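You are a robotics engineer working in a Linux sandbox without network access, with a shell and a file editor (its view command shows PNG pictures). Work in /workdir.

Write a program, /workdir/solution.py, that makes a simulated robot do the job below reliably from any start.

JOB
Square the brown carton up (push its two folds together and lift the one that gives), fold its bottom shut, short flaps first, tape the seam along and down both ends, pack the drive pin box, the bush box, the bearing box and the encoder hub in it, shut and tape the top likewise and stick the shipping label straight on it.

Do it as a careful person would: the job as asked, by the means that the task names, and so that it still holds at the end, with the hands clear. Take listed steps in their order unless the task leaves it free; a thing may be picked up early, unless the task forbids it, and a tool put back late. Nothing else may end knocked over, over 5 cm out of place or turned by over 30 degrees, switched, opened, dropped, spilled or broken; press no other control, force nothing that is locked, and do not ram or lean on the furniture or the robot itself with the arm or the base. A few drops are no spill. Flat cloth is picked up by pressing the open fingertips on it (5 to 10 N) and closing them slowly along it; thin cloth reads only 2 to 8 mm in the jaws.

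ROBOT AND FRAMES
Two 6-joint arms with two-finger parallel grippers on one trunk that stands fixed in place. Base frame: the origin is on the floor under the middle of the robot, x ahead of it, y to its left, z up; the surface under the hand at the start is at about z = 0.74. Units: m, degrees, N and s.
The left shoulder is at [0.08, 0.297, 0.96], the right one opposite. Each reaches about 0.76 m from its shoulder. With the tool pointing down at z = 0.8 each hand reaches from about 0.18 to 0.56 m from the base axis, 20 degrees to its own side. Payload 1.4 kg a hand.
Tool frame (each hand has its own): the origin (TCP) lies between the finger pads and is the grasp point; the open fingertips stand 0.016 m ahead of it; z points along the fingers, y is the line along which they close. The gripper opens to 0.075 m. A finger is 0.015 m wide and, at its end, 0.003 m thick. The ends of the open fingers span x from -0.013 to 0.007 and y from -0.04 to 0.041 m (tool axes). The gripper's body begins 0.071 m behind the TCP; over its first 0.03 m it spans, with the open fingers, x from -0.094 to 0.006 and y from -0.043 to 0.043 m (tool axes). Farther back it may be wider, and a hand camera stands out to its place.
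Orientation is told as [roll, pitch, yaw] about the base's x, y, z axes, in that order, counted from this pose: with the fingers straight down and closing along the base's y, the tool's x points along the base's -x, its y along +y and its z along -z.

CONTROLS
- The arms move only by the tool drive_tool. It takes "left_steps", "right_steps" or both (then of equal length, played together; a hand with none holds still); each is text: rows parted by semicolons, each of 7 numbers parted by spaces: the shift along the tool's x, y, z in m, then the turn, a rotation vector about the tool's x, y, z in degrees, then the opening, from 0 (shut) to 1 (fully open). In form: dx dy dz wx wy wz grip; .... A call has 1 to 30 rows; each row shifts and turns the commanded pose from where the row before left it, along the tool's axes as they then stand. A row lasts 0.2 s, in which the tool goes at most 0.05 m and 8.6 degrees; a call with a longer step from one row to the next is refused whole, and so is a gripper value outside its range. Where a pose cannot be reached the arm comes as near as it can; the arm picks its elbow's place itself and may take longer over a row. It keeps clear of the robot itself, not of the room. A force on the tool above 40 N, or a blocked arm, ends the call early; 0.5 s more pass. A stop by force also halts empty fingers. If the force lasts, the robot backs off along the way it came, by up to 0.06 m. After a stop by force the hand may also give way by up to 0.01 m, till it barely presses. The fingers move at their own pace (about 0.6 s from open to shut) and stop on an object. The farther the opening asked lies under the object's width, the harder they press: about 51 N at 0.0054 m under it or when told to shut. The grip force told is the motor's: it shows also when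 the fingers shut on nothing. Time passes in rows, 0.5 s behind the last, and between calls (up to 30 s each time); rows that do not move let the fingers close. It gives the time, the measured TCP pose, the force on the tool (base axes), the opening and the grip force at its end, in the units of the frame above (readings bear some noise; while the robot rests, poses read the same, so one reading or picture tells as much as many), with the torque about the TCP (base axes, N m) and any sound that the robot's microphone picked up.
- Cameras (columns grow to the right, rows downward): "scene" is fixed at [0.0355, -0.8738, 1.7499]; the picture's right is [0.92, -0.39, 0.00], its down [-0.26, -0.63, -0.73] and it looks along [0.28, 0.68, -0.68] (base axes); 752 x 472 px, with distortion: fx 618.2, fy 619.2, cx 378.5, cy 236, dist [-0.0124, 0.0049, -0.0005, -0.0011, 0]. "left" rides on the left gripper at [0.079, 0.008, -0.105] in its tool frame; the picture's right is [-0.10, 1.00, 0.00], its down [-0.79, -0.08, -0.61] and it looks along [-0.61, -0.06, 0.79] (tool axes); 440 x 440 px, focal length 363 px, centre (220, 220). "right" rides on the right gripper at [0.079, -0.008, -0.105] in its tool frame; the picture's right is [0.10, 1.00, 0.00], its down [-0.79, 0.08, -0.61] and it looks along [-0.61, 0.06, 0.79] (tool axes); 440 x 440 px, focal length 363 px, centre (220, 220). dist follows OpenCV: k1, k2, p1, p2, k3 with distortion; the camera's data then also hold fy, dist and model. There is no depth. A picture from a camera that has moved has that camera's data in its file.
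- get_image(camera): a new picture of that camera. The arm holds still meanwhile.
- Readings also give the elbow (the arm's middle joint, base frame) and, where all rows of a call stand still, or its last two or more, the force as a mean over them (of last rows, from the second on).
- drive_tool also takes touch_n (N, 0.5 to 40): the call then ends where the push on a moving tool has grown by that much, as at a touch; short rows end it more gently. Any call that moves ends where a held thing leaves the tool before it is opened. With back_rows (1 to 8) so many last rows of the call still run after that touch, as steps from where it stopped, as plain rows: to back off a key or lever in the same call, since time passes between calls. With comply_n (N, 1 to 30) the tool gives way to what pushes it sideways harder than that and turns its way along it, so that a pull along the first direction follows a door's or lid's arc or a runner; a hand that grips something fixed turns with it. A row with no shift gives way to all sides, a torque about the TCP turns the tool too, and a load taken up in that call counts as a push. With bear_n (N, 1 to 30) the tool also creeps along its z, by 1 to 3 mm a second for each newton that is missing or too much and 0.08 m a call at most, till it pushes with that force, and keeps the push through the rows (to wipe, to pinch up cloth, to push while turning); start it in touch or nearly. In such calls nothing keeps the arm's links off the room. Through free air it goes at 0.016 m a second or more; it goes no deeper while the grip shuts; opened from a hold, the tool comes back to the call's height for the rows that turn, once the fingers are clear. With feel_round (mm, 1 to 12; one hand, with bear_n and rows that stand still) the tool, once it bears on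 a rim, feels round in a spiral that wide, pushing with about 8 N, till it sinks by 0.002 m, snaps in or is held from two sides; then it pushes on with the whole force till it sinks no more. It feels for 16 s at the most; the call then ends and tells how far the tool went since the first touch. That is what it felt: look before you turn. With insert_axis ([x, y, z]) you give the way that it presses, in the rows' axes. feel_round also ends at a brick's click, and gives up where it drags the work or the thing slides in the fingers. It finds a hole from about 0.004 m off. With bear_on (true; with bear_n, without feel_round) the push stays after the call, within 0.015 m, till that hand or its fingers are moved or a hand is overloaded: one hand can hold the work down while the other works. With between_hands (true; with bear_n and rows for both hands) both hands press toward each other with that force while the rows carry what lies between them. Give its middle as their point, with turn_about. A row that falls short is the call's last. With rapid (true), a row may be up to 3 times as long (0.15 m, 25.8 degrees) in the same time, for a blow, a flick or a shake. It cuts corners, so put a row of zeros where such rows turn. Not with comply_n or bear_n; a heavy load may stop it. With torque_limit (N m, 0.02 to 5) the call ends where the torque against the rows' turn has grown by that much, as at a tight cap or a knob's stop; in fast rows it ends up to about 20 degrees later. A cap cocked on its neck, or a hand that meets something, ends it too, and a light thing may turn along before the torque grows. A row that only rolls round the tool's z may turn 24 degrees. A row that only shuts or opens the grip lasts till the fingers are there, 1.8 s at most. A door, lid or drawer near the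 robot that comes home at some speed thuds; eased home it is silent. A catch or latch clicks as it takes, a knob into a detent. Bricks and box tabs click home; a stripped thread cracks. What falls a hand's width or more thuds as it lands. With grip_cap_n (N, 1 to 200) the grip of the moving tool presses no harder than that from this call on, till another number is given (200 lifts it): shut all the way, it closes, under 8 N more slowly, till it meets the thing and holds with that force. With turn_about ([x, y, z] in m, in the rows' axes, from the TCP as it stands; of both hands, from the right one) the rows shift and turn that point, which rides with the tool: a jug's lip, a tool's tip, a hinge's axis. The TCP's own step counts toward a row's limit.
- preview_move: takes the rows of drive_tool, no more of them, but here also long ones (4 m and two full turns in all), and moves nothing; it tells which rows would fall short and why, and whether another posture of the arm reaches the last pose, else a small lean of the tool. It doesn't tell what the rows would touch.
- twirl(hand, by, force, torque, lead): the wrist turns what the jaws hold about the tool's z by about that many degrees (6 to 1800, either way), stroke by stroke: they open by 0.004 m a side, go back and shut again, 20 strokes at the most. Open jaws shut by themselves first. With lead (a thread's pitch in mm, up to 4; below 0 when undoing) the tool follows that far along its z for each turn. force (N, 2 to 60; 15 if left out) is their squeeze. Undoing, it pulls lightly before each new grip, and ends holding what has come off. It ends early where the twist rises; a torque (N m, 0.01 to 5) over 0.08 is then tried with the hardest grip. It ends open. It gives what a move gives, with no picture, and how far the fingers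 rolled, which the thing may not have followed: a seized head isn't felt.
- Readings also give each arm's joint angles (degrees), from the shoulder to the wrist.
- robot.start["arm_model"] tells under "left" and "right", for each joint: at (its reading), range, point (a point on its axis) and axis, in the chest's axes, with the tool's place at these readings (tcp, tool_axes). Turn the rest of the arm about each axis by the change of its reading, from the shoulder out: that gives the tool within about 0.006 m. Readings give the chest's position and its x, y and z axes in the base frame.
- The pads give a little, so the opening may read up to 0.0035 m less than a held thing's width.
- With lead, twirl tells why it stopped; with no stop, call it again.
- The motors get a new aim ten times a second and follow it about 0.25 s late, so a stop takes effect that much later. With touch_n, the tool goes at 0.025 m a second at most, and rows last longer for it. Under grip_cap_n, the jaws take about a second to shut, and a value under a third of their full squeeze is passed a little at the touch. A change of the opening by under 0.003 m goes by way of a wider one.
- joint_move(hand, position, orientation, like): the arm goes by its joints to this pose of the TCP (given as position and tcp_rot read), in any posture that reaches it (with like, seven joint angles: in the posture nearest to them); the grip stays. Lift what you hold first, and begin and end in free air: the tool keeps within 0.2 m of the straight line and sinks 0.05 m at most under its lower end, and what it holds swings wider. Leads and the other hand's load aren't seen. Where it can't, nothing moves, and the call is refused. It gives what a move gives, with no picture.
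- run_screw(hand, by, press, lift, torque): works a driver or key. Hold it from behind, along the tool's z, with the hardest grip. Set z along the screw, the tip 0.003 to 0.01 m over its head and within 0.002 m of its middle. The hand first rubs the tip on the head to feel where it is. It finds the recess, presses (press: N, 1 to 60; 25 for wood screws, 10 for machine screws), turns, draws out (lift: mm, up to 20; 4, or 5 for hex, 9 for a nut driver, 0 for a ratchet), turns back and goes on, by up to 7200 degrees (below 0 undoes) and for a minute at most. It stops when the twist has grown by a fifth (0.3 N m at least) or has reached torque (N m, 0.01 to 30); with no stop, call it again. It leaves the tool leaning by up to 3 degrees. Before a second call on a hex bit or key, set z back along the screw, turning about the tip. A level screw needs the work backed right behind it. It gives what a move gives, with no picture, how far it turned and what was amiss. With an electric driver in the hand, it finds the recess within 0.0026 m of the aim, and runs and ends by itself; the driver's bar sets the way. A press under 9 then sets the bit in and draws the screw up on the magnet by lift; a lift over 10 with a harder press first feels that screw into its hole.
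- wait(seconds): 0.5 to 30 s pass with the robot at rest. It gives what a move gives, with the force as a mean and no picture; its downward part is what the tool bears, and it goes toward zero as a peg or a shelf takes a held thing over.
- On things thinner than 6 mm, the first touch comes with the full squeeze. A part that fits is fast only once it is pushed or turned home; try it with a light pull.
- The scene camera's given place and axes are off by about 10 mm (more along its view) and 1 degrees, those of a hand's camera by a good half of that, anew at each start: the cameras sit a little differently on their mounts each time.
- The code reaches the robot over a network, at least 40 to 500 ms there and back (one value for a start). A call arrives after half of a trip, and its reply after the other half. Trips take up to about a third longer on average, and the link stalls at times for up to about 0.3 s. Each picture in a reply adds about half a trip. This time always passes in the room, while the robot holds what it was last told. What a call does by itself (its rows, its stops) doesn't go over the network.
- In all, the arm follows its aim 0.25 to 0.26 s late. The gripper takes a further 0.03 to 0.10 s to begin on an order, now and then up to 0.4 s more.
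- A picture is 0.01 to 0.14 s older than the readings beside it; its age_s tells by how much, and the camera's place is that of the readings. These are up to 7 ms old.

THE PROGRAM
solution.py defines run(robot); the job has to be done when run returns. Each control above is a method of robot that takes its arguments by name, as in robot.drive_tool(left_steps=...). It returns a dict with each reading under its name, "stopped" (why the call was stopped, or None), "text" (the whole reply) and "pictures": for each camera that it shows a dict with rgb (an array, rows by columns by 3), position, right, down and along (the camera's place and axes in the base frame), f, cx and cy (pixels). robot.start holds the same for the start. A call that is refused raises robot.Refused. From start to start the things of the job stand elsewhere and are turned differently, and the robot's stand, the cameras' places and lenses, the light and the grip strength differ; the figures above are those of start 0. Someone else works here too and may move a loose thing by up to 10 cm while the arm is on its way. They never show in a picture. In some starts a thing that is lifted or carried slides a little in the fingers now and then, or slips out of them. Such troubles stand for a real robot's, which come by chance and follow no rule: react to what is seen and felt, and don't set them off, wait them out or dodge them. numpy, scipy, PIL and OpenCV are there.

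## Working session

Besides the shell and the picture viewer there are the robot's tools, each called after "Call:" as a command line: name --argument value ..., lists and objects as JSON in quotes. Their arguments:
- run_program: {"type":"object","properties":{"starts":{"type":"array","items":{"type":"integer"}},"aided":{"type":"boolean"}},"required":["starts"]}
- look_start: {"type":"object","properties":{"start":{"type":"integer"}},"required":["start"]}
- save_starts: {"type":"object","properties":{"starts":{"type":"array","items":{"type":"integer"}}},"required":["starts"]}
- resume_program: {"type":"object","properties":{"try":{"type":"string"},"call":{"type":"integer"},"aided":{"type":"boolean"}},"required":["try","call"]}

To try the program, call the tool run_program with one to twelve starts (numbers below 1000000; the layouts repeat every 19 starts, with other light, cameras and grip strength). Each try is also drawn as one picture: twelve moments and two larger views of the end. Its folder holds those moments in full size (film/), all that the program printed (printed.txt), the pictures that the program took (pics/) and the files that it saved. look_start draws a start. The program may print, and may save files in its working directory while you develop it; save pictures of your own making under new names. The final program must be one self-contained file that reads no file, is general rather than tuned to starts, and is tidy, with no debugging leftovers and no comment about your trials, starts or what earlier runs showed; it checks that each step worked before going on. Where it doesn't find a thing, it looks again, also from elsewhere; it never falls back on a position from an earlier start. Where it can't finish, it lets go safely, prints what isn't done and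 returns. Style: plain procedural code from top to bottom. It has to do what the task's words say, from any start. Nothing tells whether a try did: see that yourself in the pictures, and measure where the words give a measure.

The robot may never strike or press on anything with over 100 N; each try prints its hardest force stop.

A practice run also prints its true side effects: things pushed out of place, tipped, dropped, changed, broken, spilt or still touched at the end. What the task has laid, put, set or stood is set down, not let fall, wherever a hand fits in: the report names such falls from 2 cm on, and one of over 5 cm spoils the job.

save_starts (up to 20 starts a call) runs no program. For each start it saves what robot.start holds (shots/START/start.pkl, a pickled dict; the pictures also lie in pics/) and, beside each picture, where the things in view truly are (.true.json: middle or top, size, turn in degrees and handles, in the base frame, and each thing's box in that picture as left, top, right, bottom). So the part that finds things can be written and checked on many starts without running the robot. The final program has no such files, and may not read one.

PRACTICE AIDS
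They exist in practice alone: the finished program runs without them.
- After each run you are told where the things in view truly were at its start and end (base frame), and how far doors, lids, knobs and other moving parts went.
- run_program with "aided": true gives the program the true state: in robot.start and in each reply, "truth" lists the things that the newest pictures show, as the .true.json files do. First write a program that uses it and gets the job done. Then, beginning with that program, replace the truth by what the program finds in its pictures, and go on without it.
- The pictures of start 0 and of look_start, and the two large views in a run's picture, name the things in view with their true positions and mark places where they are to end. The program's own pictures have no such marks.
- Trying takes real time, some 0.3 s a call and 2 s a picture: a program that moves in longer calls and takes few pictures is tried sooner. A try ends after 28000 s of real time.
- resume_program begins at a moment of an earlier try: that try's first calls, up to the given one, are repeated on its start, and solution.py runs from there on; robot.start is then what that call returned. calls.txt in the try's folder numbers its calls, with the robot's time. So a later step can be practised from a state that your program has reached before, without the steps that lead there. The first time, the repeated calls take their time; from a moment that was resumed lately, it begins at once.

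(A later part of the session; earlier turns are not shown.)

```bash
cd /workdir; cat dev/b_room.py; cat dev/f_hold.py
```

```text
# ---------------------------------------------------------------- keeping clear
# Arms and what they hold are sets of balls (x, y, z, radius); the room is a set of boxes (middle, axes, half sizes).

FINGER = np.array([(0.005, 0.003, 0.015), (0.005, 0.006, 0), (0.005, 0.009, -0.015), (0.005, 0.016, -0.03),
                   (0.005, 0.023, -0.045), (0.005, 0.03, -0.06), (-0.01, 0.003, 0.015), (-0.021, 0.005, 0.003),
                   (-0.032, 0.007, -0.01), (-0.044, 0.01, -0.023), (-0.055, 0.013, -0.035), (-0.078, 0.018, -0.052),
                   (-0.1, 0.022, -0.062), (-0.05, 0.03, -0.065)])
PALM = np.array([(x, y, -0.083, 0.013) for x in (-0.088, -0.065, -0.04, -0.01) for y in (-0.033, 0, 0.033)]
                + [(-0.044, 0, z, 0.031) for z in (-0.11, -0.13, -0.15, -0.17, -0.185)]
                + [(x, 0, -0.125, 0.009) for x in (0, 0.02, 0.04, 0.06)] + [(0.086, 0, -0.118, 0.02)])
TRUNK = [(vec(0.03, 0, 0.868), np.eye(3), vec(0.12, 0.46, 0.033)), (vec(-0.05, 0, 1.4), np.eye(3), vec(0.055, 0.06, 0.55))]
OTHER = {'left': 'right', 'right': 'left'}


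def moved(balls, p, R):
    return np.column_stack([balls[:, :3] @ R.T + p, balls[:, 3]])


def body(h, q, opening):
    """Balls of the hand with its load, and of the arm from the wrist back to the shoulder."""
    jaw = np.vstack([FINGER, FINGER * (1, 0, 1)]) + 0.0375 * opening * Y
    jaws = np.column_stack([np.vstack([jaw, jaw * (1, -1, 1)]), np.full(2 * len(jaw), 0.001)])
    p, R, (_, p2, p3, p4, p5, _), axes = chain(q)
    elbow = p3 + 0.06 * rz(q[0]) @ ry(q[1] + q[2] - 90)[:, 2]
    arm = [(*(p5 - 0.065 * axes[4]), 0.04), (*((p4 + p5) / 2 - 0.04 * axes[4]), 0.035), (*p4, 0.038), (*p3, 0.05)]
    arm += [(*(p4 + t * (elbow - p4)), 0.035) for t in (0.15, 0.32, 0.49, 0.66, 0.83, 1)]
    arm += [(*(p2 + t * (p3 - p2)), 0.04) for t in (0.8, 0.6, 0.4, 0.2, 0)] + [(*(p2 - 0.04 * Z), 0.045)]
    shift, tilt = FOOT[h]
    foot = SIDE[h] @ (ROOT + shift - tilt @ ROOT), SIDE[h] @ tilt
    tool = foot[0] + foot[1] @ p, foot[1] @ R @ SIDE[h]
    return moved(np.vstack([jaws, PALM, S['held'][h]]), *tool), moved(np.array(arm), *foot)


def box_gap(balls, boxes):
    if not boxes:
        return 1.0
    middle, axes, half = (np.array(part) for part in zip(*boxes))
    d = np.abs((balls[:, :3] - middle[:, None]) @ axes) - half[:, None]
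    return (np.linalg.norm(np.maximum(d, 0), axis=2) + np.minimum(d.max(axis=2), 0) - balls[:, 3]).min()


def ball_gap(a, b):
    return (cdist(a[:, :3], b[:, :3]) - a[:, 3:] - b[:, 3]).min()


def obstacles(*but):
    return [box for name, boxes in S['room'].items() if name not in but for box in boxes]


def other_arm(h):
    o = OTHER[h]
    return np.vstack(body(o, joints(o) + ZERO[o], S['grip'][o]))


def own_gap(hand, arm):
    return min(box_gap(np.vstack([hand, arm[:3]]), TRUNK), box_gap(hand[:4 * len(FINGER)], TRUNK) - 0.012, ball_gap(hand, arm[10:]))


def clearance(h, q, opening, boxes, other):
    hand, arm = body(h, q, opening)
    front = np.vstack([hand, arm[:10]])
    stretch = (chain(q)[2][4] - ROOT) @ rz(q[0])[:, 0]
    return min(box_gap(front, boxes), own_gap(hand, arm), (front[:, 2] - front[:, 3]).min() - TABLE,
               ball_gap(front, other) - 0.012, stretch - 0.06)


def route(h, goal, opening):
    """Joint angles along a free way to a pose."""
    start, end = ik(h, *S['goal'][h]), ik(h, *goal[:2])
    if end is None:
        raise Failed('a pose is out of reach of the %s arm' % h)
    boxes, other = obstacles(), other_arm(h)
    ends = [clearance(h, q, opening, boxes, other) for q in (start, end)]
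    steps = np.arange(1, 24)
    wanted = np.minimum(0.03, np.minimum(ends[0] + 0.003 * steps, ends[1] + 0.003 * steps[::-1]) - 0.004)

    def judge(vias):
        corners = np.array([start, *vias, end])
        length = np.cumsum([0, *np.abs(np.diff(corners, axis=0)).max(axis=1) + 0.01])
        way = np.column_stack([np.interp(steps / 24 * length[-1], length, joint) for joint in corners.T])
        gaps = np.array([clearance(h, q, opening, boxes, other) for q in way])
        lack = np.maximum(wanted - gaps, 0)
        detour = np.linalg.norm(np.diff(corners, axis=0) * (1, 1, 1, 0.5, 0.5, 0.3), axis=1).sum()
        return lack.sum() + 1e-4 * detour, lack.max(), gaps.min(), corners

    chance = np.random.default_rng(0)
    straight = np.array([start + (end - start) * t for t in (1 / 3, 2 / 3)])
    best = judge(straight)
    for attempt in range(400):
        if best[1] < 0.002 + 0.004 * (attempt // 100):
            break
        spread = chance.choice([4, 10, 25])
        vias = best[3][1:3] + spread * (chance.normal(size=(2, 6)) * chance.integers(0, 2, (2, 1)) + chance.normal(size=6) / 2)
        best = min(best, judge(np.clip(vias, LIMITS[:, 0] + 6, LIMITS[:, 1] - 6)), key=lambda b: b[0])
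    for _ in range(min(40, 40 * attempt)):
        vias = best[3][1:3] + (straight - best[3][1:3]) * chance.random((2, 6)) * chance.integers(0, 2, 6) * chance.random()
        best = min(best, judge(vias), key=lambda b: b[0])
    if best[2] < min(0.004, *ends) - 0.006:
        raise Failed('no free way for the %s arm' % h)
    return [a + (b - a) * t for a, b in zip(best[3], best[3][1:])
            for t in np.linspace(0, 1, int(np.abs(b - a).max() / 5) + 2)[1:]]


def travel(left=None, right=None, opening=None):
    """Take the hands, one after the other, through free air to these poses."""
    for h, goal in zip(HANDS, (left, right)):
        if goal is not None:
            wide = S['grip'][h] if opening is None else opening
            way = [goal] if S['rehearsal'] is not None else [fk(h, q) for q in route(h, goal, max(wide, S['grip'][h]))]
            pace = 0.55 if S['holding'][h] else 1
            drive({h: way}, {h: wide}, step=0.049 * pace, swing=8.5 * pace)


def imagine(paths, grips):
    """Stands in for a move during a rehearsal: notes how much play the arms keep, and what room they take."""
    for h, path in paths.items():
        for w in path:
            free = margin(h, *w[:2])
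            if free < 0:
                raise Failed('out of reach')
            hand, arm = body(h, ik(h, *w[:2]), grips[h])
            room, o = own_gap(hand, arm), OTHER[h]
            if S['holding'][h]:
                room = min(room, ball_gap(hand, np.vstack(body(o, ik(o, *S['goal'][o]), S['grip'][o]))) - 0.005)
            S['rehearsal'].append((min(free / 10, room / 0.012), np.vstack([hand, arm[:10]])))
        S['goal'][h], S['grip'][h] = path[-1][:2], grips[h]


def rehearse(action, *arguments):
    """Goes through an action without moving. Gives its ease (1 is ample play, 0 none) and the balls that the arms sweep."""
    kept = {key: dict(S[key]) for key in ('goal', 'grip', 'load', 'held', 'holding', 'grasp')}
    kept['rehearsal'] = S['rehearsal']
    S['rehearsal'] = record = [(1, np.array([[0, 0, 9.0, 0]]))]
    try:
        action(*arguments)
    except Failed:
        record.append((-9, record[0][1]))
    S.update(kept)
    return min(r[0] for r in record), np.vstack([r[1] for r in record])


def ease(boxes, action, *arguments):
    play, balls = rehearse(action, *arguments)
    return play if play < 0 else min(play, box_gap(balls, boxes) / 0.012)


def choose(options, rate):
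    """Of some (drawback, option) pairs, the option whose ease outweighs its drawback most. None if none will do."""
    best, chosen = -9, None
    for drawback, option in sorted(options, key=lambda pair: pair[0]):
        if 1 - drawback <= best:
            break
        mark = rate(option)
        if mark > 0.2 and min(mark, 1) - drawback > best:
            best, chosen = min(mark, 1) - drawback, option
    return chosen


# ---------------------------------------------------------------- picking up and putting down
# A grasp is the tool's pose as seen from the place of the thing that it holds.

ROLLER = vec(0.143, -0.048, 0.029)


def width_of(name):
    if name == 'encoder hub' and not S['toppled'].get(name):
        return 0.025
    return 0.021 if name == 'tape gun' else size_of(name)[1]


def part_grasp(name, yaw=0, pitch=0, roll=0, along=0.0):
    R = rpy(roll, pitch, yaw)
    height = 0.028 if name == 'encoder hub' else max(0.021, size_of(name)[2] - 0.002)
    return vec(along, 0, height) + 0.004 * R[:, 0], R


def part_grasps(name, upright=False):
    """All grasps of a part, each with its drawback."""
    length, width, _ = size_of(name)
    yaws = range(0, 360, 20 if name == 'encoder hub' else 90 if length == width else 180)
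    ways = [(pitch, roll, along) for pitch in (0, -15, 15, -30, 30, -45) for roll in (0, -14, 14)
            for along in (0, -0.022, 0.022)[:3 if length > 0.06 else 1]]
    return [(np.abs(way) @ (0.01, 0.03, 12), part_grasp(name, yaw, *way)) for yaw in yaws for way in ways[:1 if upright else None]]


def gun_grasp(pitch, yaw):
    """The fingers take the handle just behind the roll, and lean toward the nose."""
    return vec(-0.053 if yaw else -0.058, -0.017, 0.023), rpy(0, -pitch, 0) @ rz(yaw)


TAPING_GRASP = gun_grasp(20, 180)


def ground(name, start, end=None):
    """The room that a thing takes in a place, or on its way to another."""
    way = [start] if end is None else [start + t * (end - start) for t in (0, 0.5, 1)]
    return stuffing([box for at in way for box in boxes_of(name, at)])


def hold(h, name, grasp):
    p, R = grasp
    weight, middle = (3.9, vec(0.022, 0.002, 0.029)) if name == 'tape gun' else (1.5, 0.013 * Z)
    bear(h, name, weight, R.T @ (middle - p), moved(stuffing(boxes_of(name, vec(0, 0, 0))), -R.T @ (p + TABLE * Z), R.T))
    S['grasp'][h] = grasp


def reach_down(h, w, opening):
    go(**{h: shifted(w, 0.09 * Z)})
    go(**{h: shifted(w, 0.035 * Z)}, grips={h: opening})
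    go(**{h: w}, step=0.01)


def hover(h, name, w):
    """The pose above a grasp from which the hand's camera sees all of the thing."""
    poses = [shifted(w, z * Z) for z in (0.15, 0.09, 0.06, 0.04)[name != 'tape gun':]]
    return next((p for p in poses if margin(h, *p) > 3), poses[-1])


def best_grasp(h, name, at, grasps):
    """The grasp and the opening with which a hand gets best at a thing in this place, or None."""
    boxes = obstacles(name)
    options = [(drawback + narrow, (grasp, opening)) for drawback, grasp in grasps
               for narrow, opening in ((0, 1), (0.25, (width_of(name) + 0.012) / 0.075), (0.6, (width_of(name) + 0.008) / 0.075))]
    return choose(options, lambda o: ease(boxes, reach_down, h, on(at, o[0]), o[1]))


def shove(h, name, grasps_at):
    """Pushes a thing that cannot be gripped where it lies to where it can."""
    at, others = S['at'][name], obstacles(name)
    middle, axes, half = S['room'][name][1 if name == 'tape gun' else 0]

    def way(d, distance, roll, pitch, spin):
        opening = 0 if spin % 180 else 0.8 if name == 'tape gun' else 0.3
        R = rz(np.degrees(np.arctan2(d[1], d[0]))) @ rpy(roll, pitch, spin)
        rim = vec(*middle[:2], TABLE + 0.01 + 0.04 * opening * abs(sin(roll))) - np.abs(d @ axes) @ half * d
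        start, end = ((rim + s * d - 0.016 * R[:, 2], R) for s in (-0.018, distance))
        back = shifted(end, -0.012 * d)
        return [shifted(start, -0.07 * R[:, 2]), start, end, back, shifted(back, -0.07 * R[:, 2])], opening, at + distance * d

    def suits(end):
        free = min(inland(end) - 0.04, box_gap(ground(name, 0.6 * at + 0.4 * end, end), others) - 0.002)
        return free > 0 and best_grasp(h, name, end, grasps_at(end)) is not None

    def rate(option):
        poses, opening, _ = option
        return min(ease(obstacles(), drive, {h: poses[:2]}, {h: opening}), ease(others, drive, {h: poses[2:]}, {h: opening}))

    leans = [(roll, pitch, spin) for roll in (0, -20, 20) for pitch in (-15, 0, -30, -45, 15, 30) for spin in (0, 90, 180, 270)]
    chosen = None
    for distance in (0.045, 0.09, 0.14):
        chosen = chosen or choose([((abs(lean[0]) + abs(lean[1]) + lean[2] % 180 / 4) / 100, way(d, distance, *lean))
                                   for d in [rz(at[2] + a) @ X for a in range(0, 360, 30)] if suits(at + distance * d) for lean in leans], rate)
    check(chosen is not None, 'the %s hand cannot get at the %s' % (h, name))
    poses, opening, end = chosen
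    travel(**{h: poses[0]}, opening=opening)
    drive({h: poses[1:]}, step=0.012)
    note(name, end)
    find(name)


def take_hold(h, name, grasps_at):
    """Looks at a thing once more from just above it, and grips it."""
    for _ in range(6):
        before = S['at'][name]
        way = best_grasp(h, name, before, grasps_at(before))
        if way is None:
            shove(h, name, grasps_at)
            continue
        travel(**{h: hover(h, name, on(before, way[0]))}, opening=1)
        if not locate(name, [look(h)]):
            find(name)
        elif (np.abs(S['at'][name] - before) < (0.008, 0.008, 8)).all():
            reach_down(h, on(S['at'][name], way[0]), way[1])
            grip(h, 0)
            check(abs(gap(h) - width_of(name)) < 0.006 or name in S['fallen'] & set(PARTS) and gap(h) > 0.012, 'the fingers missed the ' + name)
            hold(h, name, way[0])
            return forget(name)
    raise Failed('the %s is not to be made out from above' % name)


def lift(h, height):
    w = S['goal'][h]
    go(**{h: shifted(w, 0.03 * Z)}, step=0.015)
    go(**{h: shifted(w, height * Z)})
    check(gap(h) > 0.012, 'the %s slipped out of the fingers' % S['holding'][h])


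def let_go(h, w):
    """Lowers what a hand holds till it stands, opens a little and draws back."""
    name = S['holding'][h]
    go(**{h: shifted(w, 0.015 * Z)}, step=0.03)
    go(**{h: shifted(w, 0.003 * Z)}, step=0.005)
    check(gap(h) > 0.012, 'the %s slipped out of the fingers' % name)
    bear(h, None)
    go(**{h: w})
    grip(h, min(1, (gap(h) + 0.012) / 0.075))
    go(**{h: shifted(w, 0.04 * Z)}, step=0.015)


def set_down(h, at):
    name, w = S['holding'][h], on(at, S['grasp'][h])
    let_go(h, w)
    note(name, at)
    go(**{h: hover(h, name, w)}, grips={h: 1})
    if not locate(name, [look(h)]):
        find(name)


def put_down(h, at):
    travel(**{h: shifted(on(at, S['grasp'][h]), 0.06 * Z)})
    set_down(h, at)


def move_part(h, name, places, suits):
    """Carries a part to the best of these (drawback, place) pairs that lies free and suits."""
    def rate(at):
        free = min(inland(at) - 0.03, box_gap(stuffing(boxes_of(name, at)), obstacles(name)) - 0.025) / 0.012
        free = free if free < 0.2 else min(free, ease(obstacles(name), reach_down, h, on(at, S['grasp'][h]), 1))
        return free if free < 0.2 else min(free, suits(at))

    take_hold(h, name, lambda at: part_grasps(name))
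    place = choose(places, rate)
    check(place is not None, 'no free place for the ' + name)
    lift(h, 0.06)
    put_down(h, place)


def slide_gun(grasp, start, end):
    """The gun is too long to be carried by this grasp: it stays on the table."""
    hold('right', 'tape gun', grasp)
    way = [start + t * vec(*(end - start)[:2], wrap(end[2] - start[2])) for t in np.linspace(0, 1, 6)]
    drive({'right': [on(at, grasp, 0.002) for at in way]}, step=0.012, swing=4)


def sliding_grasps(start, end):
    grasps = [(abs(pitch - 10) / 100, gun_grasp(pitch, yaw)) for pitch in (10, 25, 40) for yaw in (0, 180)]
    return [(drawback, g) for drawback, g in grasps if rehearse(slide_gun, g, start, end)[0] > 0.4]


def shift_gun(end):
    for _ in range(3):
        if norm((S['at']['tape gun'] - end)[:2]) < 0.012 and abs(wrap(S['at']['tape gun'][2] - end[2])) < 4:
            return
        take_hold('right', 'tape gun', lambda at: sliding_grasps(at, end))
        slide_gun(S['grasp']['right'], S['at']['tape gun'], end)
        set_down('right', end)
    raise Failed('the tape gun does not stay where it is put')
```

```bash
cd /workdir; cat dev/g_carton.py
```

```text
# ---------------------------------------------------------------- the moves on the carton
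# The wrists are soft, so a push is given as a force with its waypoint. The creases spring back and are bent too far.

OUT = {'left': 1, 'right': -1}
EDGE = {h: vec(-0.002, -0.003 * OUT[h], 0.016) for h in HANDS}     # the inner edge of the shut fingertips
ROLL = {'left': 22, 'right': 35}                                    # how the hands lean when they press the folds
PACKING = {'drive pin box': (0.036, None, 16), 'bush box': (-0.027, None, 0),     # across the carton, on what, roll of the hand
           'bearing box': (-0.027, 'bush box', 0), 'encoder hub': (0.036, 'drive pin box', 5)}


def lean(C, h, roll, pitch=0):
    return C @ rpy(-OUT[h] * roll, pitch, 0)


def across(C, a, dip):
    """The left tool points along the seam and down, its jaws open across the seam and are turned about it by a."""
    return C @ ry(a) @ frame(vec(0, -cos(dip), -sin(dip)), y=X)


def lag(h, w):
    """How far the working point of a waypoint is from where it should be."""
    return point(h, w[3]) - w[0] - w[1] @ w[3] if S['rehearsal'] is None else 0 * Z


def span():
    return norm(point('left', EDGE['left']) - point('right', EDGE['right']))


def fold(h, at, out, up, roll, pitch=0, push=0, down=0):
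    """The shut fingertips beside the flat carton's fold."""
    o, C = placed(at, up + 0.008 * abs(sin(pitch)))
    return tip(o + C @ vec(-0.01, 0.12 + out if h == 'left' else -0.29 - out, 0), lean(C, h, roll, pitch), EDGE[h],
               -push * OUT[h] * C[:, 1] - down * Z)


def fold_posture(h, at):
    """The roll and pitch with which a hand gets at its fold."""
    options = [(abs(roll - 20) / 150 + abs(pitch) / 100, (roll, pitch)) for roll in (2, 10, 20, 30, 40) for pitch in (0, -15, -30, -45)]
    fixed = S['room']['leaflet'] + S['room']['label']
    posture = choose(options, lambda o: ease(fixed, drive, {h: [fold(h, at, 0.014, 0.05, *o), fold(h, at, 0.014, 0.003, *o)]}, {h: 0}))
    check(posture is not None, 'the %s hand cannot get at its fold' % h)
    return vec(*posture)


def meet_creases(spot, height):
    """The folds give only if they are pressed right on their creases. The right hand feels the table to get that height."""
    def right(out, up, push=0, down=0):
        return fold('right', spot, out, up, ROLL['right'], 0, push, down)

    go(fold('left', spot, 0.001, 0.001, ROLL['left'], 0, 0, 3), right(0.004, 0.008), step=0.015)
    touch = right(0.014, 0.006 * sin(ROLL['right']), down=4)
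    drive({'right': [right(0.014, 0.008), touch]}, step=0.005)
    up = height = height + np.clip(lag('right', touch)[2], -0.005, 0.005)
    for out in (0.01, 0.006, 0.003):
        go(right=right(out, up), step=0.005)
        up -= 0.8 * lag('right', right(out, height))[2]
    go(fold('left', spot, 0, 0.001, ROLL['left'], 0, 5, 3), right(0, up, 4), step=0.004)


def square(at, postures, spot):
    """Takes the flat carton between the fingertips, slides it to the spot, presses the folds together and lifts the right one."""
    def corner(h, wall, tilt, push, roll, middle=None, out=0 * Z, pitch=0):
        a, b = 0.242 * (sin(tilt) * Z - cos(tilt) * e), 0.172 * (sin(wall - tilt) * Z + cos(wall - tilt) * e)
        heel = o + 0.12 * e if middle is None else o + (middle - (a + b) @ e / 2) * e
        force = -OUT[h] * push * unit(a - b) - (3 * Z if h == 'left' and middle is None else 0)
        return tip(heel + out + (a + 0.001 * Z if h == 'left' else b), lean(C, h, roll, pitch), EDGE[h], force)

    def beside(h, at, posture):
        return fold(h, at, 0, 0.005 if h == 'left' else 0.006, *posture, 8)

    travel(*(fold(h, at, 0.014, 0.05, *postures[h]) for h in HANDS), opening=0)
    still_there('flat carton')
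    both(lambda h: [fold(h, at, 0.012, 0.014, *postures[h])], step=0.02)
    go(fold('left', at, 0.011, 0.006 * sin(postures['left'][0]) - 0.001, *postures['left'], 0, 2),
       fold('right', at, 0.012, 0.006, *postures['right']), step=0.006)
    at = at + 0.011 * rz(at[2])[:, 1]
    go(right=fold('right', at, 0, 0.006, *postures['right'], 5), step=0.007)
    check(0.397 < span() < 0.42, 'the fingertips missed the folds')
    both(lambda h: [beside(h, at + t * (spot - at), postures[h] + t ** 3 * ((ROLL[h], 0) - postures[h]))
                    for t in np.linspace(0, 1, 6)], step=0.01, swing=2.5)
    C = rz(spot[2])
    e, flat = -C[:, 1], span()
    check(0.397 < flat < 0.42, 'the fingertips lost the folds')
    spot = spot + sum(lag(h, beside(h, spot, (ROLL[h], 0))) for h in HANDS) @ e / 2 * e
    o = placed(spot)[0] - 0.01 * C[:, 0]
    for force, height in ((21, 0.009), (25, 0.0075), (25, 0.0105), (26, 0.006)):
        meet_creases(spot, height)
        go(fold('left', spot, 0, 0.002, ROLL['left'], 0, force, 4), fold('right', spot, 0, height, ROLL['right'], 0, force), step=0.007)
        go(right=fold('right', spot, -0.003, 0.037, ROLL['right'], 0, force), step=0.005)
        both(lambda h: [corner(h, wall, 0, push, ROLL[h]) for wall, push in ((15, 0.7 * force), (25, 12), (40, 7))], step=0.01)
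        if span() < flat - 0.013:
            break
    check(flat - 0.038 < span() < flat - 0.013, 'the fold did not give')
    for stages, push, hold_rows in (([(55, 6, 27), (70, 15, 35), (90, 25, 45), (105, 32, 45), (120, 38, 45), (135, 43, 45), (140, 44, 45)], 4, 3),
                                    ([(130, 35, 40), (115, 22, 40), (100, 10, 40), (92, 0, 40)], 2, 0)):
        both(lambda h: [corner(h, wall, tilt, push, roll if h == 'left' else 35, 0.07) for wall, tilt, roll in stages], step=0.017, hold=hold_rows)
    go(corner('left', 92, 0, 0, 35, 0.07, 0.008 * Z - 0.025 * e), corner('right', 92, 0, 0, 38, 0.07, 0.06 * e - 0.006 * Z, -15), step=0.012)
    go(corner('left', 92, 0, 0, 40, 0.07, 0.033 * Z - 0.04 * e), corner('right', 92, 0, 0, 40, 0.07, 0.09 * e - 0.036 * Z, -35))


def squared_place(spot):
    return vec(*(placed(spot)[0] - 0.087 * rz(spot[2])[:, 1])[:2], spot[2])


def clamp(h, middle, yaw, a, off=0.0, force=0, roll=30):
    """A hand on its short wall: two open fingertips of the left one turn the carton about the shut ones of the right."""
    C = rz(yaw)
    out = OUT[h] * C[:, 1]
    R, at = (across(C, a, 36), vec(-0.01, 0, 0.016)) if h == 'left' else (lean(C, h, roll, -50), EDGE[h])
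    return tip(middle + (0.124 + off) * out, R, at, -force * out)


def carry_carton(at, tipped, to, tip_by):
    """Clamps the carton between the hands and takes it to another place, level or tipped on by a quarter turn."""
    start, end = (o + 0.013 * C[:, 2] for o, C in (carton_frame(at, tipped), carton_frame(to, tipped + tip_by)))
    first, roll = -50 * tip_by / 90, 40 if tipped == LYING else 30
    travel(left=clamp('left', start + 0.03 * Z, at[2], first, 0.06), opening=1)
    travel(right=clamp('right', start + 0.03 * Z, at[2], first, 0.06, roll=roll), opening=0)
    still_there()
    both(lambda h: [clamp(h, start, at[2], first, 0.025, roll=roll)])
    both(lambda h: [clamp(h, start, at[2], first, 0, 8, roll)], step=0.01)
    check(0.235 < norm(point('left', vec(-0.01, 0, 0.016)) - point('right', EDGE['right'])) < 0.265, 'the hands missed the walls')
    height = TABLE + 0.175 if tip_by else start[2] + 0.004
    both(lambda h: [clamp(h, vec(*(start + t * (end - start))[:2], height), at[2] + t * (to[2] - at[2]), first + t * tip_by,
                          0, 8, roll + t * (30 - roll)) for t in np.linspace(0, 1, 10)], step=0.02 if tip_by else 0.012, swing=5)
    both(lambda h: [clamp(h, end - 0.002 * Z, to[2], first + tip_by, 0, 8)], step=0.01)
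    both(lambda h: [clamp(h, end, to[2], first + tip_by, 0.03)], step=0.012)
    both(lambda h: [clamp(h, end + 0.03 * Z, to[2], first + tip_by, 0.06)])


def fold_short(at, rim):
    """Each hand folds its flap in, and then pinches it against the wall."""
    o, C = placed(at, rim - TABLE)
    o = o - 0.012 * C[:, 0]

    def flap(h, a, r=None, off=0.0, force=0, wide=0.075, brace=0):
        out, r = OUT[h] * C[:, 1], r or np.interp(a, (10, 30, 60, 80), (0.062, 0.068, 0.068, 0.062))
        normal = cos(a) * out + sin(a) * Z
        roll, pitch = (np.interp(a, (0, 90), v) for v in (((30, 20), (-10, -10)) if h == 'left' else ((22, 20), (-42, -22))))
        return tip(o - 0.004 * Z + 0.12 * out + r * (cos(a) * Z - sin(a) * out) + (0.004 + off) * normal, lean(C, h, roll, pitch),
                   vec(-0.002, -OUT[h] * (wide / 2 + 0.003 * (a < 100)), 0.016), -force * normal - brace * out)

    def back(off, force=0):
        return tip(o - 0.018 * Z - (0.124 + off) * C[:, 1], lean(C, 'right', 25, -35), vec(-0.002, 0.0405, 0.016), force * C[:, 1])

    def need(a):
        return np.interp(a, (0, 25, 55, 80), (0, 8, 8, 6))

    def pinch(h):
        for a, force, wide in ((150, 2, 0.045), (160, 1, 0.032), (165, 0, 0.023)):
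            drive({h: [flap(h, a, 0.05, 0, force, wide)]}, {h: wide / 0.075}, step=0.006, hold=1)

    travel(flap('left', 0, 0.055, 0.05), back(0.05), opening=1)
    still_there()
    go(flap('left', -20, off=0.01), back(0.02))
    angles = np.arange(0, 121, 10)
    drive({'left': [flap('left', a, force=need(a)) for a in angles] + [flap('left', 135, 0.055, force=6)],
           'right': [back(0, need(a) * max(0, cos(a))) for a in angles] + [back(0.002)]}, step=0.012)
    pinch('left')
    drive({'right': [back(0.02), flap('right', -20, off=0.01)]}, step=0.025)
    drive({'right': [flap('right', a, force=need(a)) for a in angles] + [flap('right', 135, 0.055, force=6)],
           'left': [flap('left', 165, 0.05, 0, 0, 0.023, need(a) * cos(a)) for a in (*angles, 100)]}, step=0.012)
    pinch('right')
    both(lambda h: [flap(h, 135, 0.05)], grips={h: 1 for h in HANDS}, step=0.008)
    both(lambda h: [flap(h, 100), flap(h, 60), flap(h, 0, 0.075, 0.02)], step=0.025)


def straddle(at, rim, u, z, force=0):
    """The left fingertips on the long flaps, one to each side of the seam if u is 0."""
    o, C = placed(at, rim - TABLE)
    return tip(o + C @ vec(u, 0.055, z), across(C, 0, 45), vec(0.004, 0, 0.016), -force * Z)


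def hold_shut(at, rim):
    travel(left=straddle(at, rim, 0, 0.045), opening=0.6)
    drive({'left': [straddle(at, rim, 0, 0.008), straddle(at, rim, 0, 0.002, 16)]}, step=0.008)


def fold_long(at, rim):
    """Folds the far flap and then the near one; in the end the left hand holds both down."""
    o, C = placed(at, rim - TABLE)
    n, d = C[:, 0], C[:, 1]

    def flap(h, a, off=0.0, force=0, brace=0):
        out = OUT[h] * n
        normal = cos(a) * out + sin(a) * Z
        P = o - 0.002 * Z + 0.085 * out + np.interp(a, (45, 90), (0.068, 0.062)) * (cos(a) * Z - sin(a) * out) + (0.004 + off) * normal
        if h == 'left':
            R = across(C, min(20, a / 2), min(45, 35 + a / 4))
            return tip(P + 0.042 * d, R, vec(0.004, -0.0405, 0.016), -force * normal - brace * n)
        return tip(P + 0.015 * d, lean(C, h, 25, -35), vec(-0.008, 0, 0.016), -force * normal)

    def back(off, force=0, pitch=None):
        R = C @ rx(38) @ rpy(0, pitch or usual, 0)
        return tip(o - 0.036 * Z + 0.022 * d - (0.089 + off) * n, R, vec(-0.01, 0, 0.016), force * n)

    def need(a):
        return min(8, a / 2.5)

    angles = np.linspace(0, 90, 10)
    usual = choose([(abs(p + 53) / 25, p) for p in (-53, -58, -47, -42)], lambda p: ease([], go, None, back(0.02, 0, p))) or -53
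    travel(shifted(flap('left', 0, 0.03), 0.11 * d), shifted(back(0.03), 0.04 * Z - 0.2 * d), opening=1)
    still_there()
    go(flap('left', 0, 0.021), back(0.02))
    drive({'left': [flap('left', a, 0, need(a) + 8 * (a > 85)) for a in angles], 'right': [back(0, need(a) * cos(a)) for a in angles]}, step=0.012)
    check(norm(lag('left', flap('left', 90))) < 0.022, 'the far long flap does not go down')
    go(right=back(0.02))
    go(right=flap('right', 0, 0.025), grips={'right': 0}, step=0.025)
    drive({'right': [flap('right', a, 0, need(a) + 4 * (a > 85)) for a in angles],
           'left': [flap('left', 90, 0, 16, need(a) * cos(a)) for a in angles]}, step=0.012)
    check(norm(lag('right', flap('right', 90))) < 0.022, 'the near long flap does not go down')
    go(left=straddle(at, rim, 0.06, 0.01, 4), step=0.008, swing=4)
    go(left=straddle(at, rim, 0.03, 0.008, 4), step=0.01)
    go(left=straddle(at, rim, 0, 0.008, 2), grips={'left': 0.6}, step=0.01)
    go(left=straddle(at, rim, 0, 0.002, 16), step=0.006)
    drive({'right': [flap('right', 90, 0.03), shifted(flap('right', 90, 0.07), -0.08 * d)]})


def run_tape(at, rim, aside=0.004):
    """Rolls the tape up the right wall, along the seam and down the left wall, and tears it off."""
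    o, C = placed(at, rim - TABLE)
    n, d = C[:, 0], C[:, 1]
    grasp = S['grasp']['right']
    nose = grasp[1].T @ (ROLLER - grasp[0])

    def gun(s, z, slope, along=0.0, down=0.0):
        G = frame(-n, x=-cos(slope) * d - sin(slope) * Z)
        return tip(o + aside * n + s * d + z * Z, G @ grasp[1], nose, along * d - down * Z)

    def roll(step, *points):
        drive({'right': [gun(*p) for p in points]}, step=step, swing=3)

    def roller():
        return (point('right', nose) - o) @ C

    def steady(z, force=0):
        R = C @ frame(rz(-121) @ vec(cos(29), 0, -sin(29)), x=-Z) @ rz(-55)
        return tip(o + 0.065 * n + 0.085 * d + z * Z, R, vec(0.003, 0, 0.016), -force * Z)

    low = gun(-0.2, TABLE + 0.085 - rim, 86)
    travel(right=low)
    drive({'right': [gun(-0.18, -0.05, 86), gun(-0.155, -0.06, 86)]}, step=0.02)
    roll(0.006, (-0.136, -0.06, 86, 6))
    roll(0.008, (-0.136, -0.012, 86, 6), (-0.136, 0, 86, 4))
    roll(0.005, (-0.133, 0.01, 86, 2), (-0.122, 0.015, 86, 0.5, 1), (-0.116, 0.014, 85, 0, 5), (-0.105, 0.014, 84, 0, 7))
    roll(0.01, (-0.04, 0.014, 78, 0, 8))
    go(left=shifted(S['goal']['left'], 0.025 * Z), step=0.015)
    go(left=steady(0.03), grips={'left': 0})
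    go(left=steady(0.003, 12), step=0.01)
    roll(0.01, *((s, 0.014, np.interp(s, (-0.04, 0.1), (78, 42)), 0, 7) for s in np.linspace(-0.02, 0.1, 7)))
    roll(0.008, (0.116, 0.014, 41, 0, 4), (0.124, 0.013, 40, 0, 2))
    for s in np.arange(0.132, 0.154, 0.004):
        roll(0.004, (s, 0.009, 40, 0, 0.8))
        if roller()[2] < 0.006:
            break
    roll(0.005, (s + 0.006, -0.002, 39), (s + 0.006, -0.014, 38))
    roll(0.006, (s + 0.004, -0.016, 38, -2))
    s = np.clip(roller()[1], 0.125, 0.16)
    roll(0.006, (s, -0.016, 38, -5), (s, -0.06, 38, -5))
    roll(0.01, (s + 0.005, -0.06, 40), (s + 0.03, -0.05, 55))
    roll(0.015, (s + 0.055, 0.045, 75))
    drive({'left': [steady(0.035)] * 2, 'right': [gun(0.1, 0.05, 86), gun(-0.02, 0.04, 86)]}, step=0.025)
    drive({'right': [gun(-0.19, 0.035, 86), low]}, step=0.025)


def packing_poses(name, at):
    """The right tool above the open carton, and where it sets a part down."""
    u, below, roll = PACKING[name]
    z = size_of(below)[2] if below else 0
    o, C = placed(at, 0.006 + z)
    p, R = on(vec(*(o + u * C[:, 0])[:2], at[2] - 90), part_grasp(name), 0.006 + z)
    heel, T = o + (u - 0.021) * C[:, 0], turn(-roll * C[:, 1])
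    p, R = heel + T @ (p - heel), T @ R
    return (vec(p[0], p[1], TABLE + 0.232), R), (p, R)


def label_tool(P, yaw, dip=28):
    C = rz(yaw)
    return tip(P, frame(C @ ry(dip) @ X, x=C[:, 1]), vec(-0.002, 0, 0.016))


def peel_label(at):
    """Pinches the end that stands out from the feeder, and lifts the label off."""
    o, C = placed(at, 0.075)
    n, end = C[:, 0], o - 0.057 * C[:, 0]
    travel(left=label_tool(end - 0.04 * n + 0.05 * Z, at[2], 35), opening=0.3)
    go(left=label_tool(end - 0.02 * n + 0.004 * Z, at[2]), step=0.02)
    go(left=label_tool(end + 0.015 * n, at[2]), step=0.008)
    grip('left', 0)
    drive({'left': [label_tool(end + 0.015 * n + 0.05 * Z, at[2]), label_tool(end - 0.01 * n + 0.13 * Z, at[2])]}, step=0.008)
    view = look('left')
    feeder = (cover(view, shape_of('label', at)['white']) > 0) & ~mask(view, 'hand')
    check((mask(view, 'white') & feeder).sum() <= 0.4 * feeder.sum(), 'the label has stayed on the feeder')
    S['label'] = 'in the hand'
    bear('left', 'label', balls=np.array([(x, y, z, 0.02) for x in (-0.02, 0.02) for y in (-0.02, 0.02) for z in (0.04, 0.07, 0.09)]))


def label_end(at):
    """Where the label's free end is to lie, on the near long flap."""
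    o, C = placed(at, RIM[UPRIGHT] + 0.004 - TABLE)
    return o + C @ vec(-0.043, -0.025, 0), C


def dab(at, s, z, force=0):
    end, C = label_end(at)
    return tip(end + s * C[:, 1] + z * Z, C @ rpy(12, -10, 0), vec(-0.002, 0, 0.016), -force * Z)


def dab_label(at, *stations):
    travel(right=dab(at, stations[0], 0.05), opening=0.4)
    drive({'right': [dab(at, s, *how) for s in stations for how in ((0.012,), (-0.003, 6), (-0.003, 6), (0.012,))]}, step=0.007)


def lay_label(at):
    """Sets the label's free end down, lowers the rest round it, and lets go while the right hand holds it on the flap."""
    end, C = label_end(at)

    def arc(a, r=0.097):
        return label_tool(end + r * (cos(a) * C[:, 1] + sin(a) * Z), at[2] - 90)

    travel(left=shifted(arc(48), 0.06 * Z))
    go(left=shifted(arc(48), 0.03 * Z))
    go(left=arc(48), step=0.008)
    drive({'left': [arc(a) for a in (40, 30, 20, 10, 4)]}, step=0.006)
    bear('left', None)
    dab_label(at, 0.01, 0.03)
    go(right=dab(at, 0.03, -0.003, 6), step=0.007)
    grip('left', 0.15)
    go(left=arc(4, 0.135), step=0.005)
    go(left=shifted(arc(4, 0.16), 0.06 * Z))
    go(right=dab(at, 0.03, 0.05), step=0.015)
```

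```bash
cd /workdir; cat dev/h_job.py
```

```text
# ---------------------------------------------------------------- the plan

def around(centre, *steps):
    """Places round a preferred one, each with its drawback."""
    offsets = np.stack(np.meshgrid(*steps), axis=3).reshape(-1, 3)
    return [(norm(offset * (5, 5, 0.02)), centre + offset) for offset in offsets]


def all_closing(at):
    for rim in RIM.values():
        fold_short(at, rim)
        fold_long(at, rim)
        hold('right', 'tape gun', TAPING_GRASP)
        run_tape(at, rim)
        bear('right', None)
    lay_label(at)
    dab_label(at, 0.105)


def all_packing(at):
    carry_carton(S['work'], INVERTED, at, 90)
    carry_carton(at, LYING_SHUT, at, 90)
    for name in PARTS:
        drive({'right': packing_poses(name, at)})
    carry_carton(at, UPRIGHT, S['work'], 0)


def all_opening(spot):
    square(S['at']['flat carton'], S['postures'], spot)
    carry_carton(squared_place(spot), LYING, S['work'], 90)


def plan():
    """Chooses where the carton is squared, closed and packed, and where the gun waits. Notes the room that this takes."""
    fixed, flat, home = S['room']['leaflet'] + S['room']['label'], S['at']['flat carton'], S['at']['tape gun']
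    steps, zone = np.arange(-4, 5), []

    def settle(what, options, action, bulk, boxes):
        def rate(at):
            free = min(inland(at) - 0.07, box_gap(bulk(at), boxes)) / 0.012
            return free if free < 0.2 else min(free, ease(fixed, action, at))

        place = choose(options, rate)
        check(place is not None, 'no room to %s the carton' % what)
        zone.extend([bulk(place), rehearse(action, place)[1]])
        return place

    S['work'] = settle('close', around(vec(0.428, -0.175, 30), 0.007 * steps, 0.015 * steps, (0, -4, 4)), all_closing,
                       lambda at: ground('standing carton', at), fixed + S['room']['tape gun'])
    S['aside'] = settle('pack', around(vec(0.38, -0.28, 12), 0.015 * steps, 0.02 * steps, (0, -8, 8)), all_packing,
                        lambda at: np.vstack([ground('lying carton', at), ground('standing carton', at, S['work'])]), fixed)
    S['postures'] = {h: fold_posture(h, flat) for h in HANDS}
    spots = [(drawback + norm((at - flat) * (2, 2, 0.008)), at)
             for drawback, at in around(vec(0.38, -0.13, 5), 0.015 * steps, 0.025 * steps, (0, -10, 10, 20))]
    S['spot'] = settle('square', spots, all_opening,
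                       lambda at: np.vstack([ground('flat carton', at), ground('lying carton', squared_place(at))]), fixed)
    zone += [ground('flat carton', flat, S['spot']), ground('lying carton', squared_place(S['spot']), S['work'])]
    S['zone'] = np.vstack([balls[balls[:, 2] - balls[:, 3] < TABLE + 0.08] for balls in zone])
    S['gun home'] = home
    S['park'] = parking(home)


def parking(start):
    """A place to which the gun can be slid, where it is out of the way and can be taken up for taping."""
    boxes = obstacles('tape gun', 'flat carton', *PARTS)

    def rate(at):
        free = min(inland(at) - 0.06, box_gap(S['zone'], boxes_of('tape gun', at))) / 0.012
        free = free if free < 0.2 else min(free, ease(boxes, reach_down, 'right', on(at, TAPING_GRASP), 1))
        return free if free < 0.2 else min(free, max([-9] + [ease(boxes, slide_gun, g, start, at) for _, g in sliding_grasps(start, at)[:1]]))

    steps = 0.03 * np.arange(-5, 6)
    place = choose([(drawback / 2 + norm((at - start)[:2]), at) for drawback, at in around(vec(0.35, -0.62, 35), steps, steps, (-10, 0, 10, 25))], rate)
    check(place is not None, 'no place for the tape gun to wait')
    return place


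# ---------------------------------------------------------------- the job

def withdraw(h):
    """Draws a hand back till it is clear: straight up out of the carton, else the way that gains most room."""
    boxes, other = obstacles(), other_arm(h)
    for _ in range(5):
        p, R = S['goal'][h]
        middle, C, half = (S['room'].get('carton') or S['room'].get('flat carton') or TRUNK)[0]
        within = (np.abs((p + 0.016 * R[:, 2] - middle) @ C) < half - 0.012)[:2].all()
        ways = [(p + 0.035 * unit(d), R) for d in ([Z] if within else [Z, -R[:, 2], OUT[h] * Y + 0.3 * Z, Z - R[:, 2], Z - X])]
        ways = [(clearance(h, ik(h, *w), S['grip'][h], boxes, other), -i, w) for i, w in enumerate(ways) if margin(h, *w) > 2]
        if not ways:
            return
        go(**{h: max(ways)[2]}, step=0.015)
        if max(ways)[0] > 0.012:
            return


def recover(hands):
    """After some trouble: puts back what the hands still hold, and takes them clear."""
    for h in hands:
        name = S['holding'][h]
        if name not in (None, 'label') and gap(h) < 0.012:
            S['fallen'].add(name)
            S['at'][name] = vec(*point(h, S['load'][h][1])[:2], S['at'][name][2])
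            bear(h, None)
        if S['holding'][h] is None and S['grip'][h] < 0.7 and gap(h) > 0.012:
            grip(h, 1)
    for h in hands:
        withdraw(h)
    for h in hands:
        if S['holding'][h] not in (None, 'label'):
            put_down(h, S['at'][S['holding'][h]])
    rest(*hands)


def trace():
    """Looks for what has slipped out of the fingers."""
    for name in sorted(S['fallen'] - S['packed'] - set(S['room'])):
        if name in PARTS and S.get('tipped') == UPRIGHT and lies_inside(name):
            S['packed'].add(name)
        else:
            find(name)


def regain():
    """After some trouble the carton may stand elsewhere, and its flaps may have sprung up."""
    if 'carton' in S['room']:
        at = S['at']['carton'].copy()
        at[upper_flaps()] = 0
        S['room']['carton'] = boxes_of('carton', at)
    recover(HANDS)
    if 'carton' in S['room']:
        find_carton()
    trace()


def regain_gun():
    """The left hand goes on holding the flaps meanwhile."""
    recover(['right'])
    trace()


def attempt(step, *arguments, mend=regain, tries=3):
    for count in range(tries):
        try:
            if count:
                mend()
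            return step(*arguments)
        except (Failed, S['robot'].Refused) as trouble:
            print('%s: %s' % (step.__name__.replace('_', ' '), trouble))
    raise Failed('%s has failed %d times' % (step.__name__.replace('_', ' '), tries))


def in_the_way(name, at):
    return box_gap(S['zone'], boxes_of(name, at)) < 0.015


def clear_away(name):
    if in_the_way(name, S['at'][name]):
        here = S['at'][name]
        places = [(2 * norm((vec(x, y) - here[:2])) + abs(yaw) / 900, vec(x, y, here[2] + yaw)) for x in np.arange(0.2, 0.56, 0.03)
                  for y in np.arange(0, 0.46, 0.03) for yaw in range(-150, 181, 30)]
        move_part('left', name, places, lambda at: (box_gap(S['zone'], boxes_of(name, at)) - 0.02) / 0.012)


def make_room():
    plan()
    rest('right')
    for name in sorted(PARTS, key=lambda name: -S['at'][name][1]):
        attempt(clear_away, name, tries=5)
    rest('left')
    attempt(shift_gun, S['park'])


def square_up():
    find_carton('flat carton')
    flat = S['at']['flat carton']
    square(flat, {h: fold_posture(h, flat) for h in HANDS}, S['spot'])
    forget('flat carton')
    S.update(tipped=LYING, leaning=15)
    note('carton', [*squared_place(S['spot']), 81] + [0] * 8)
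    try:
        find_carton()
        check(S['at']['carton'][3] > 65, 'the carton does not stay square')
    except Failed:
        forget('carton')
        note('flat carton', S['spot'])
        raise


def stands(place, tipped):
    return S['tipped'] == tipped and (np.abs(S['at']['carton'][:3] - S[place]) < (0.014, 0.02, 6)).all()


def move_carton(place, tipped):
    for _ in range(3):
        if stands(place, tipped):
            return
        before = S['tipped']
        S['tippings'] = [tipped, before][:1 + (tipped != before)]
        carry_carton(S['at']['carton'], before, S[place], tipped - before)
        S['tipped'] = tipped
        note('carton', [*S[place], *S['at']['carton'][3:]])
        find_carton()
    check(stands(place, tipped), 'the carton does not stay where it is put')


def flaps_now(angles):
    at = S['at']['carton'].copy()
    at[upper_flaps()] = angles
    note('carton', at)


def fold_short_flaps():
    move_carton('work', S['tipped'])
    fold_short(S['at']['carton'], RIM[S['tipped']])
    flaps_now((100, 100, 0, 0))
    find_carton()
    check(S['at']['carton'][upper_flaps()][:2].min() > 60, 'a short flap does not stay down')


def fetch_gun():
    if best_grasp('right', 'tape gun', S['at']['tape gun'], [(0, TAPING_GRASP)]) is None:
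        shift_gun(S['park'])
    take_hold('right', 'tape gun', lambda at: [(0, TAPING_GRASP)])
    lift('right', 0.06)


def see_carton_from_the_right():
    o, C = placed(S['at']['carton'], RIM[S['tipped']] - TABLE - 0.05)
    views = [look_at('right', o, 0.42, side) for side in (vec(-0.4, -1, 1), vec(-1, -0.6, 1))]
    check(locate('carton', views), 'the carton is not where it was')


def is_taped():
    """Whether tape is to be seen all along the seam and down both ends. It is much less blue than the card beside it."""
    views = find_carton() + [carton_view('carton', 'right', -80)]
    o, C = placed(S['at']['carton'], RIM[S['tipped']] + 0.004 - TABLE)
    stretches = [(Z, [(0, s, 0) for s in np.linspace(-0.108, 0.108, 28)])]
    stretches += [(end * Y, [(0, end * 0.124, -z) for z in np.linspace(0.016, 0.04, 10)]) for end in (1, -1)]
    for normal, spots in stretches:
        points = o + (np.array(spots)[:, None] + np.outer((-0.006, 0.006, -0.05, 0.05), X)) @ C.T
        shown = []
        for view in views:
            if unit(camera(view)[0] - points[0, 0]) @ C @ normal > 0.25:
                yellow = sample(chroma(view)[1], project(view, points))
                shown.append(yellow[:, :2].min(axis=1) > np.median(yellow[:, 2:]) + 0.2)
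        if shown and np.any(shown, axis=0).mean() < 0.88:
            return False
    return True


def shut_and_tape():
    rim = RIM[S['tipped']]
    shut = S['at']['carton'][upper_flaps()].min() > 80
    if shut and is_taped():
        return
    move_carton('work', S['tipped'])
    (hold_shut if shut else fold_long)(S['at']['carton'], rim)
    flaps_now((100, 100, 90, 90))
    see_carton_from_the_right()
    attempt(fetch_gun, mend=regain_gun, tries=4)
    run_tape(S['at']['carton'], rim, -0.004 if shut else 0.004)
    S['leaning'] = 0.5
    put_down('right', S['park'])
    check(is_taped(), 'the tape does not cover the seam and both ends')


def lies_inside(name):
    at = S['at']['carton']
    rest('left')
    travel(right=packing_poses(name, at)[0], opening=1)
    view = look('right')
    inside = cover(view, [block(*placed(at, 0.03), (0.08, 0.115, 0.03))]) > 0
    return cv2.morphologyEx((mask(view, PARTS[name][0]) & inside).astype(np.uint8), cv2.MORPH_OPEN, np.ones((5, 5))).sum() > 450


def pack(name):
    def upright(at):
        return part_grasps(name, upright=True)

    if name in S['packed']:
        return
    if best_grasp('right', name, S['at'][name], upright(None)) is None and S['at'][name][1] > -0.3 or S['at'][name][1] > 0.06:
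        rest('right')
        steps = 0.025 * np.arange(-4, 7)
        move_part('left', name, around(vec(0.27, -0.05, 0), steps, steps, range(-150, 181, 30)),
                  lambda at: max(ease(obstacles(name), reach_down, 'right', on(at, g), 1) for _, g in upright(at)))
    rest('left')
    take_hold('right', name, upright)
    lift('right', 0.06)
    above, inside = packing_poses(name, S['at']['carton'])
    travel(right=above)
    still_there(hands=['right'])
    let_go('right', inside)
    S['packed'].add(name)
    go(right=above)
    if not lies_inside(name):
        print('The %s was set down in the carton, but is not to be made out there.' % name)


def label_lies_straight():
    """Measures the label on the carton's top."""
    views = find_carton()
    o, C = placed(S['at']['carton'], RIM[UPRIGHT] + 0.004 - TABLE)
    cells = np.stack(np.meshgrid(np.arange(-0.12, 0.12, 0.002), np.arange(-0.09, 0.09, 0.002)), axis=2)
    points = o + cells @ np.array([C[:, 1], C[:, 0]])
    paper = np.any([sample(mask(v, 'grey').astype(np.uint8), project(v, points), cv2.INTER_NEAREST) for v in views], axis=0)
    paper = cv2.morphologyEx(paper.astype(np.uint8), cv2.MORPH_OPEN, np.ones((2, 2)))
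    patches = cv2.findContours(paper, cv2.RETR_EXTERNAL, cv2.CHAIN_APPROX_NONE)[0]
    if not patches:
        return False
    _, sides, angle = cv2.minAreaRect(max(patches, key=cv2.contourArea))
    return abs(wrap(angle, 90)) < 8 and (np.abs(0.002 * np.sort(sides) - (0.077, 0.114)) < 0.018).all()


def stick_label():
    if S['label'] == 'on the feeder':
        find('label')
        rest('right')
        peel_label(S['at']['label'])
    if S['label'] == 'in the hand':
        see_carton_from_the_right()
        lay_label(S['at']['carton'])
        S['label'] = 'on the carton'
    rest('left')
    dab_label(S['at']['carton'], 0.03, 0.05, 0.07, 0.088, 0.105)
    go(right=dab(S['at']['carton'], 0.105, 0.07))
    check(label_lies_straight(), 'the label is not seen lying straight on the carton')


def gun_back():
    shift_gun(S['gun home'])


JOB = [('find the things', survey), ('make room', make_room), ('square the carton up', square_up),
       ('turn its bottom up', move_carton, 'work', INVERTED), ('fold the short bottom flaps', fold_short_flaps),
       ('shut and tape the bottom', shut_and_tape), ('lay the carton on its side', move_carton, 'aside', LYING_SHUT),
       ('stand it upright', move_carton, 'aside', UPRIGHT), *(('pack the ' + name, pack, name) for name in PARTS),
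       ('bring the carton back', move_carton, 'work', UPRIGHT), ('fold the short top flaps', fold_short_flaps),
       ('shut and tape the top', shut_and_tape), ('stick the label on', stick_label), ('put the tape gun back', gun_back)]


def run(robot):
    begin(robot)
    for done, (_, step, *arguments) in enumerate(JOB):
        try:
            attempt(step, *arguments, tries=4)
        except (Failed, robot.Refused):
            print('Not done: ' + '; '.join(entry[0] for entry in JOB[done:]))
            break
    try:
        recover(HANDS)
    except (Failed, robot.Refused) as trouble:
        print('The hands stay where they are:', trouble)
```

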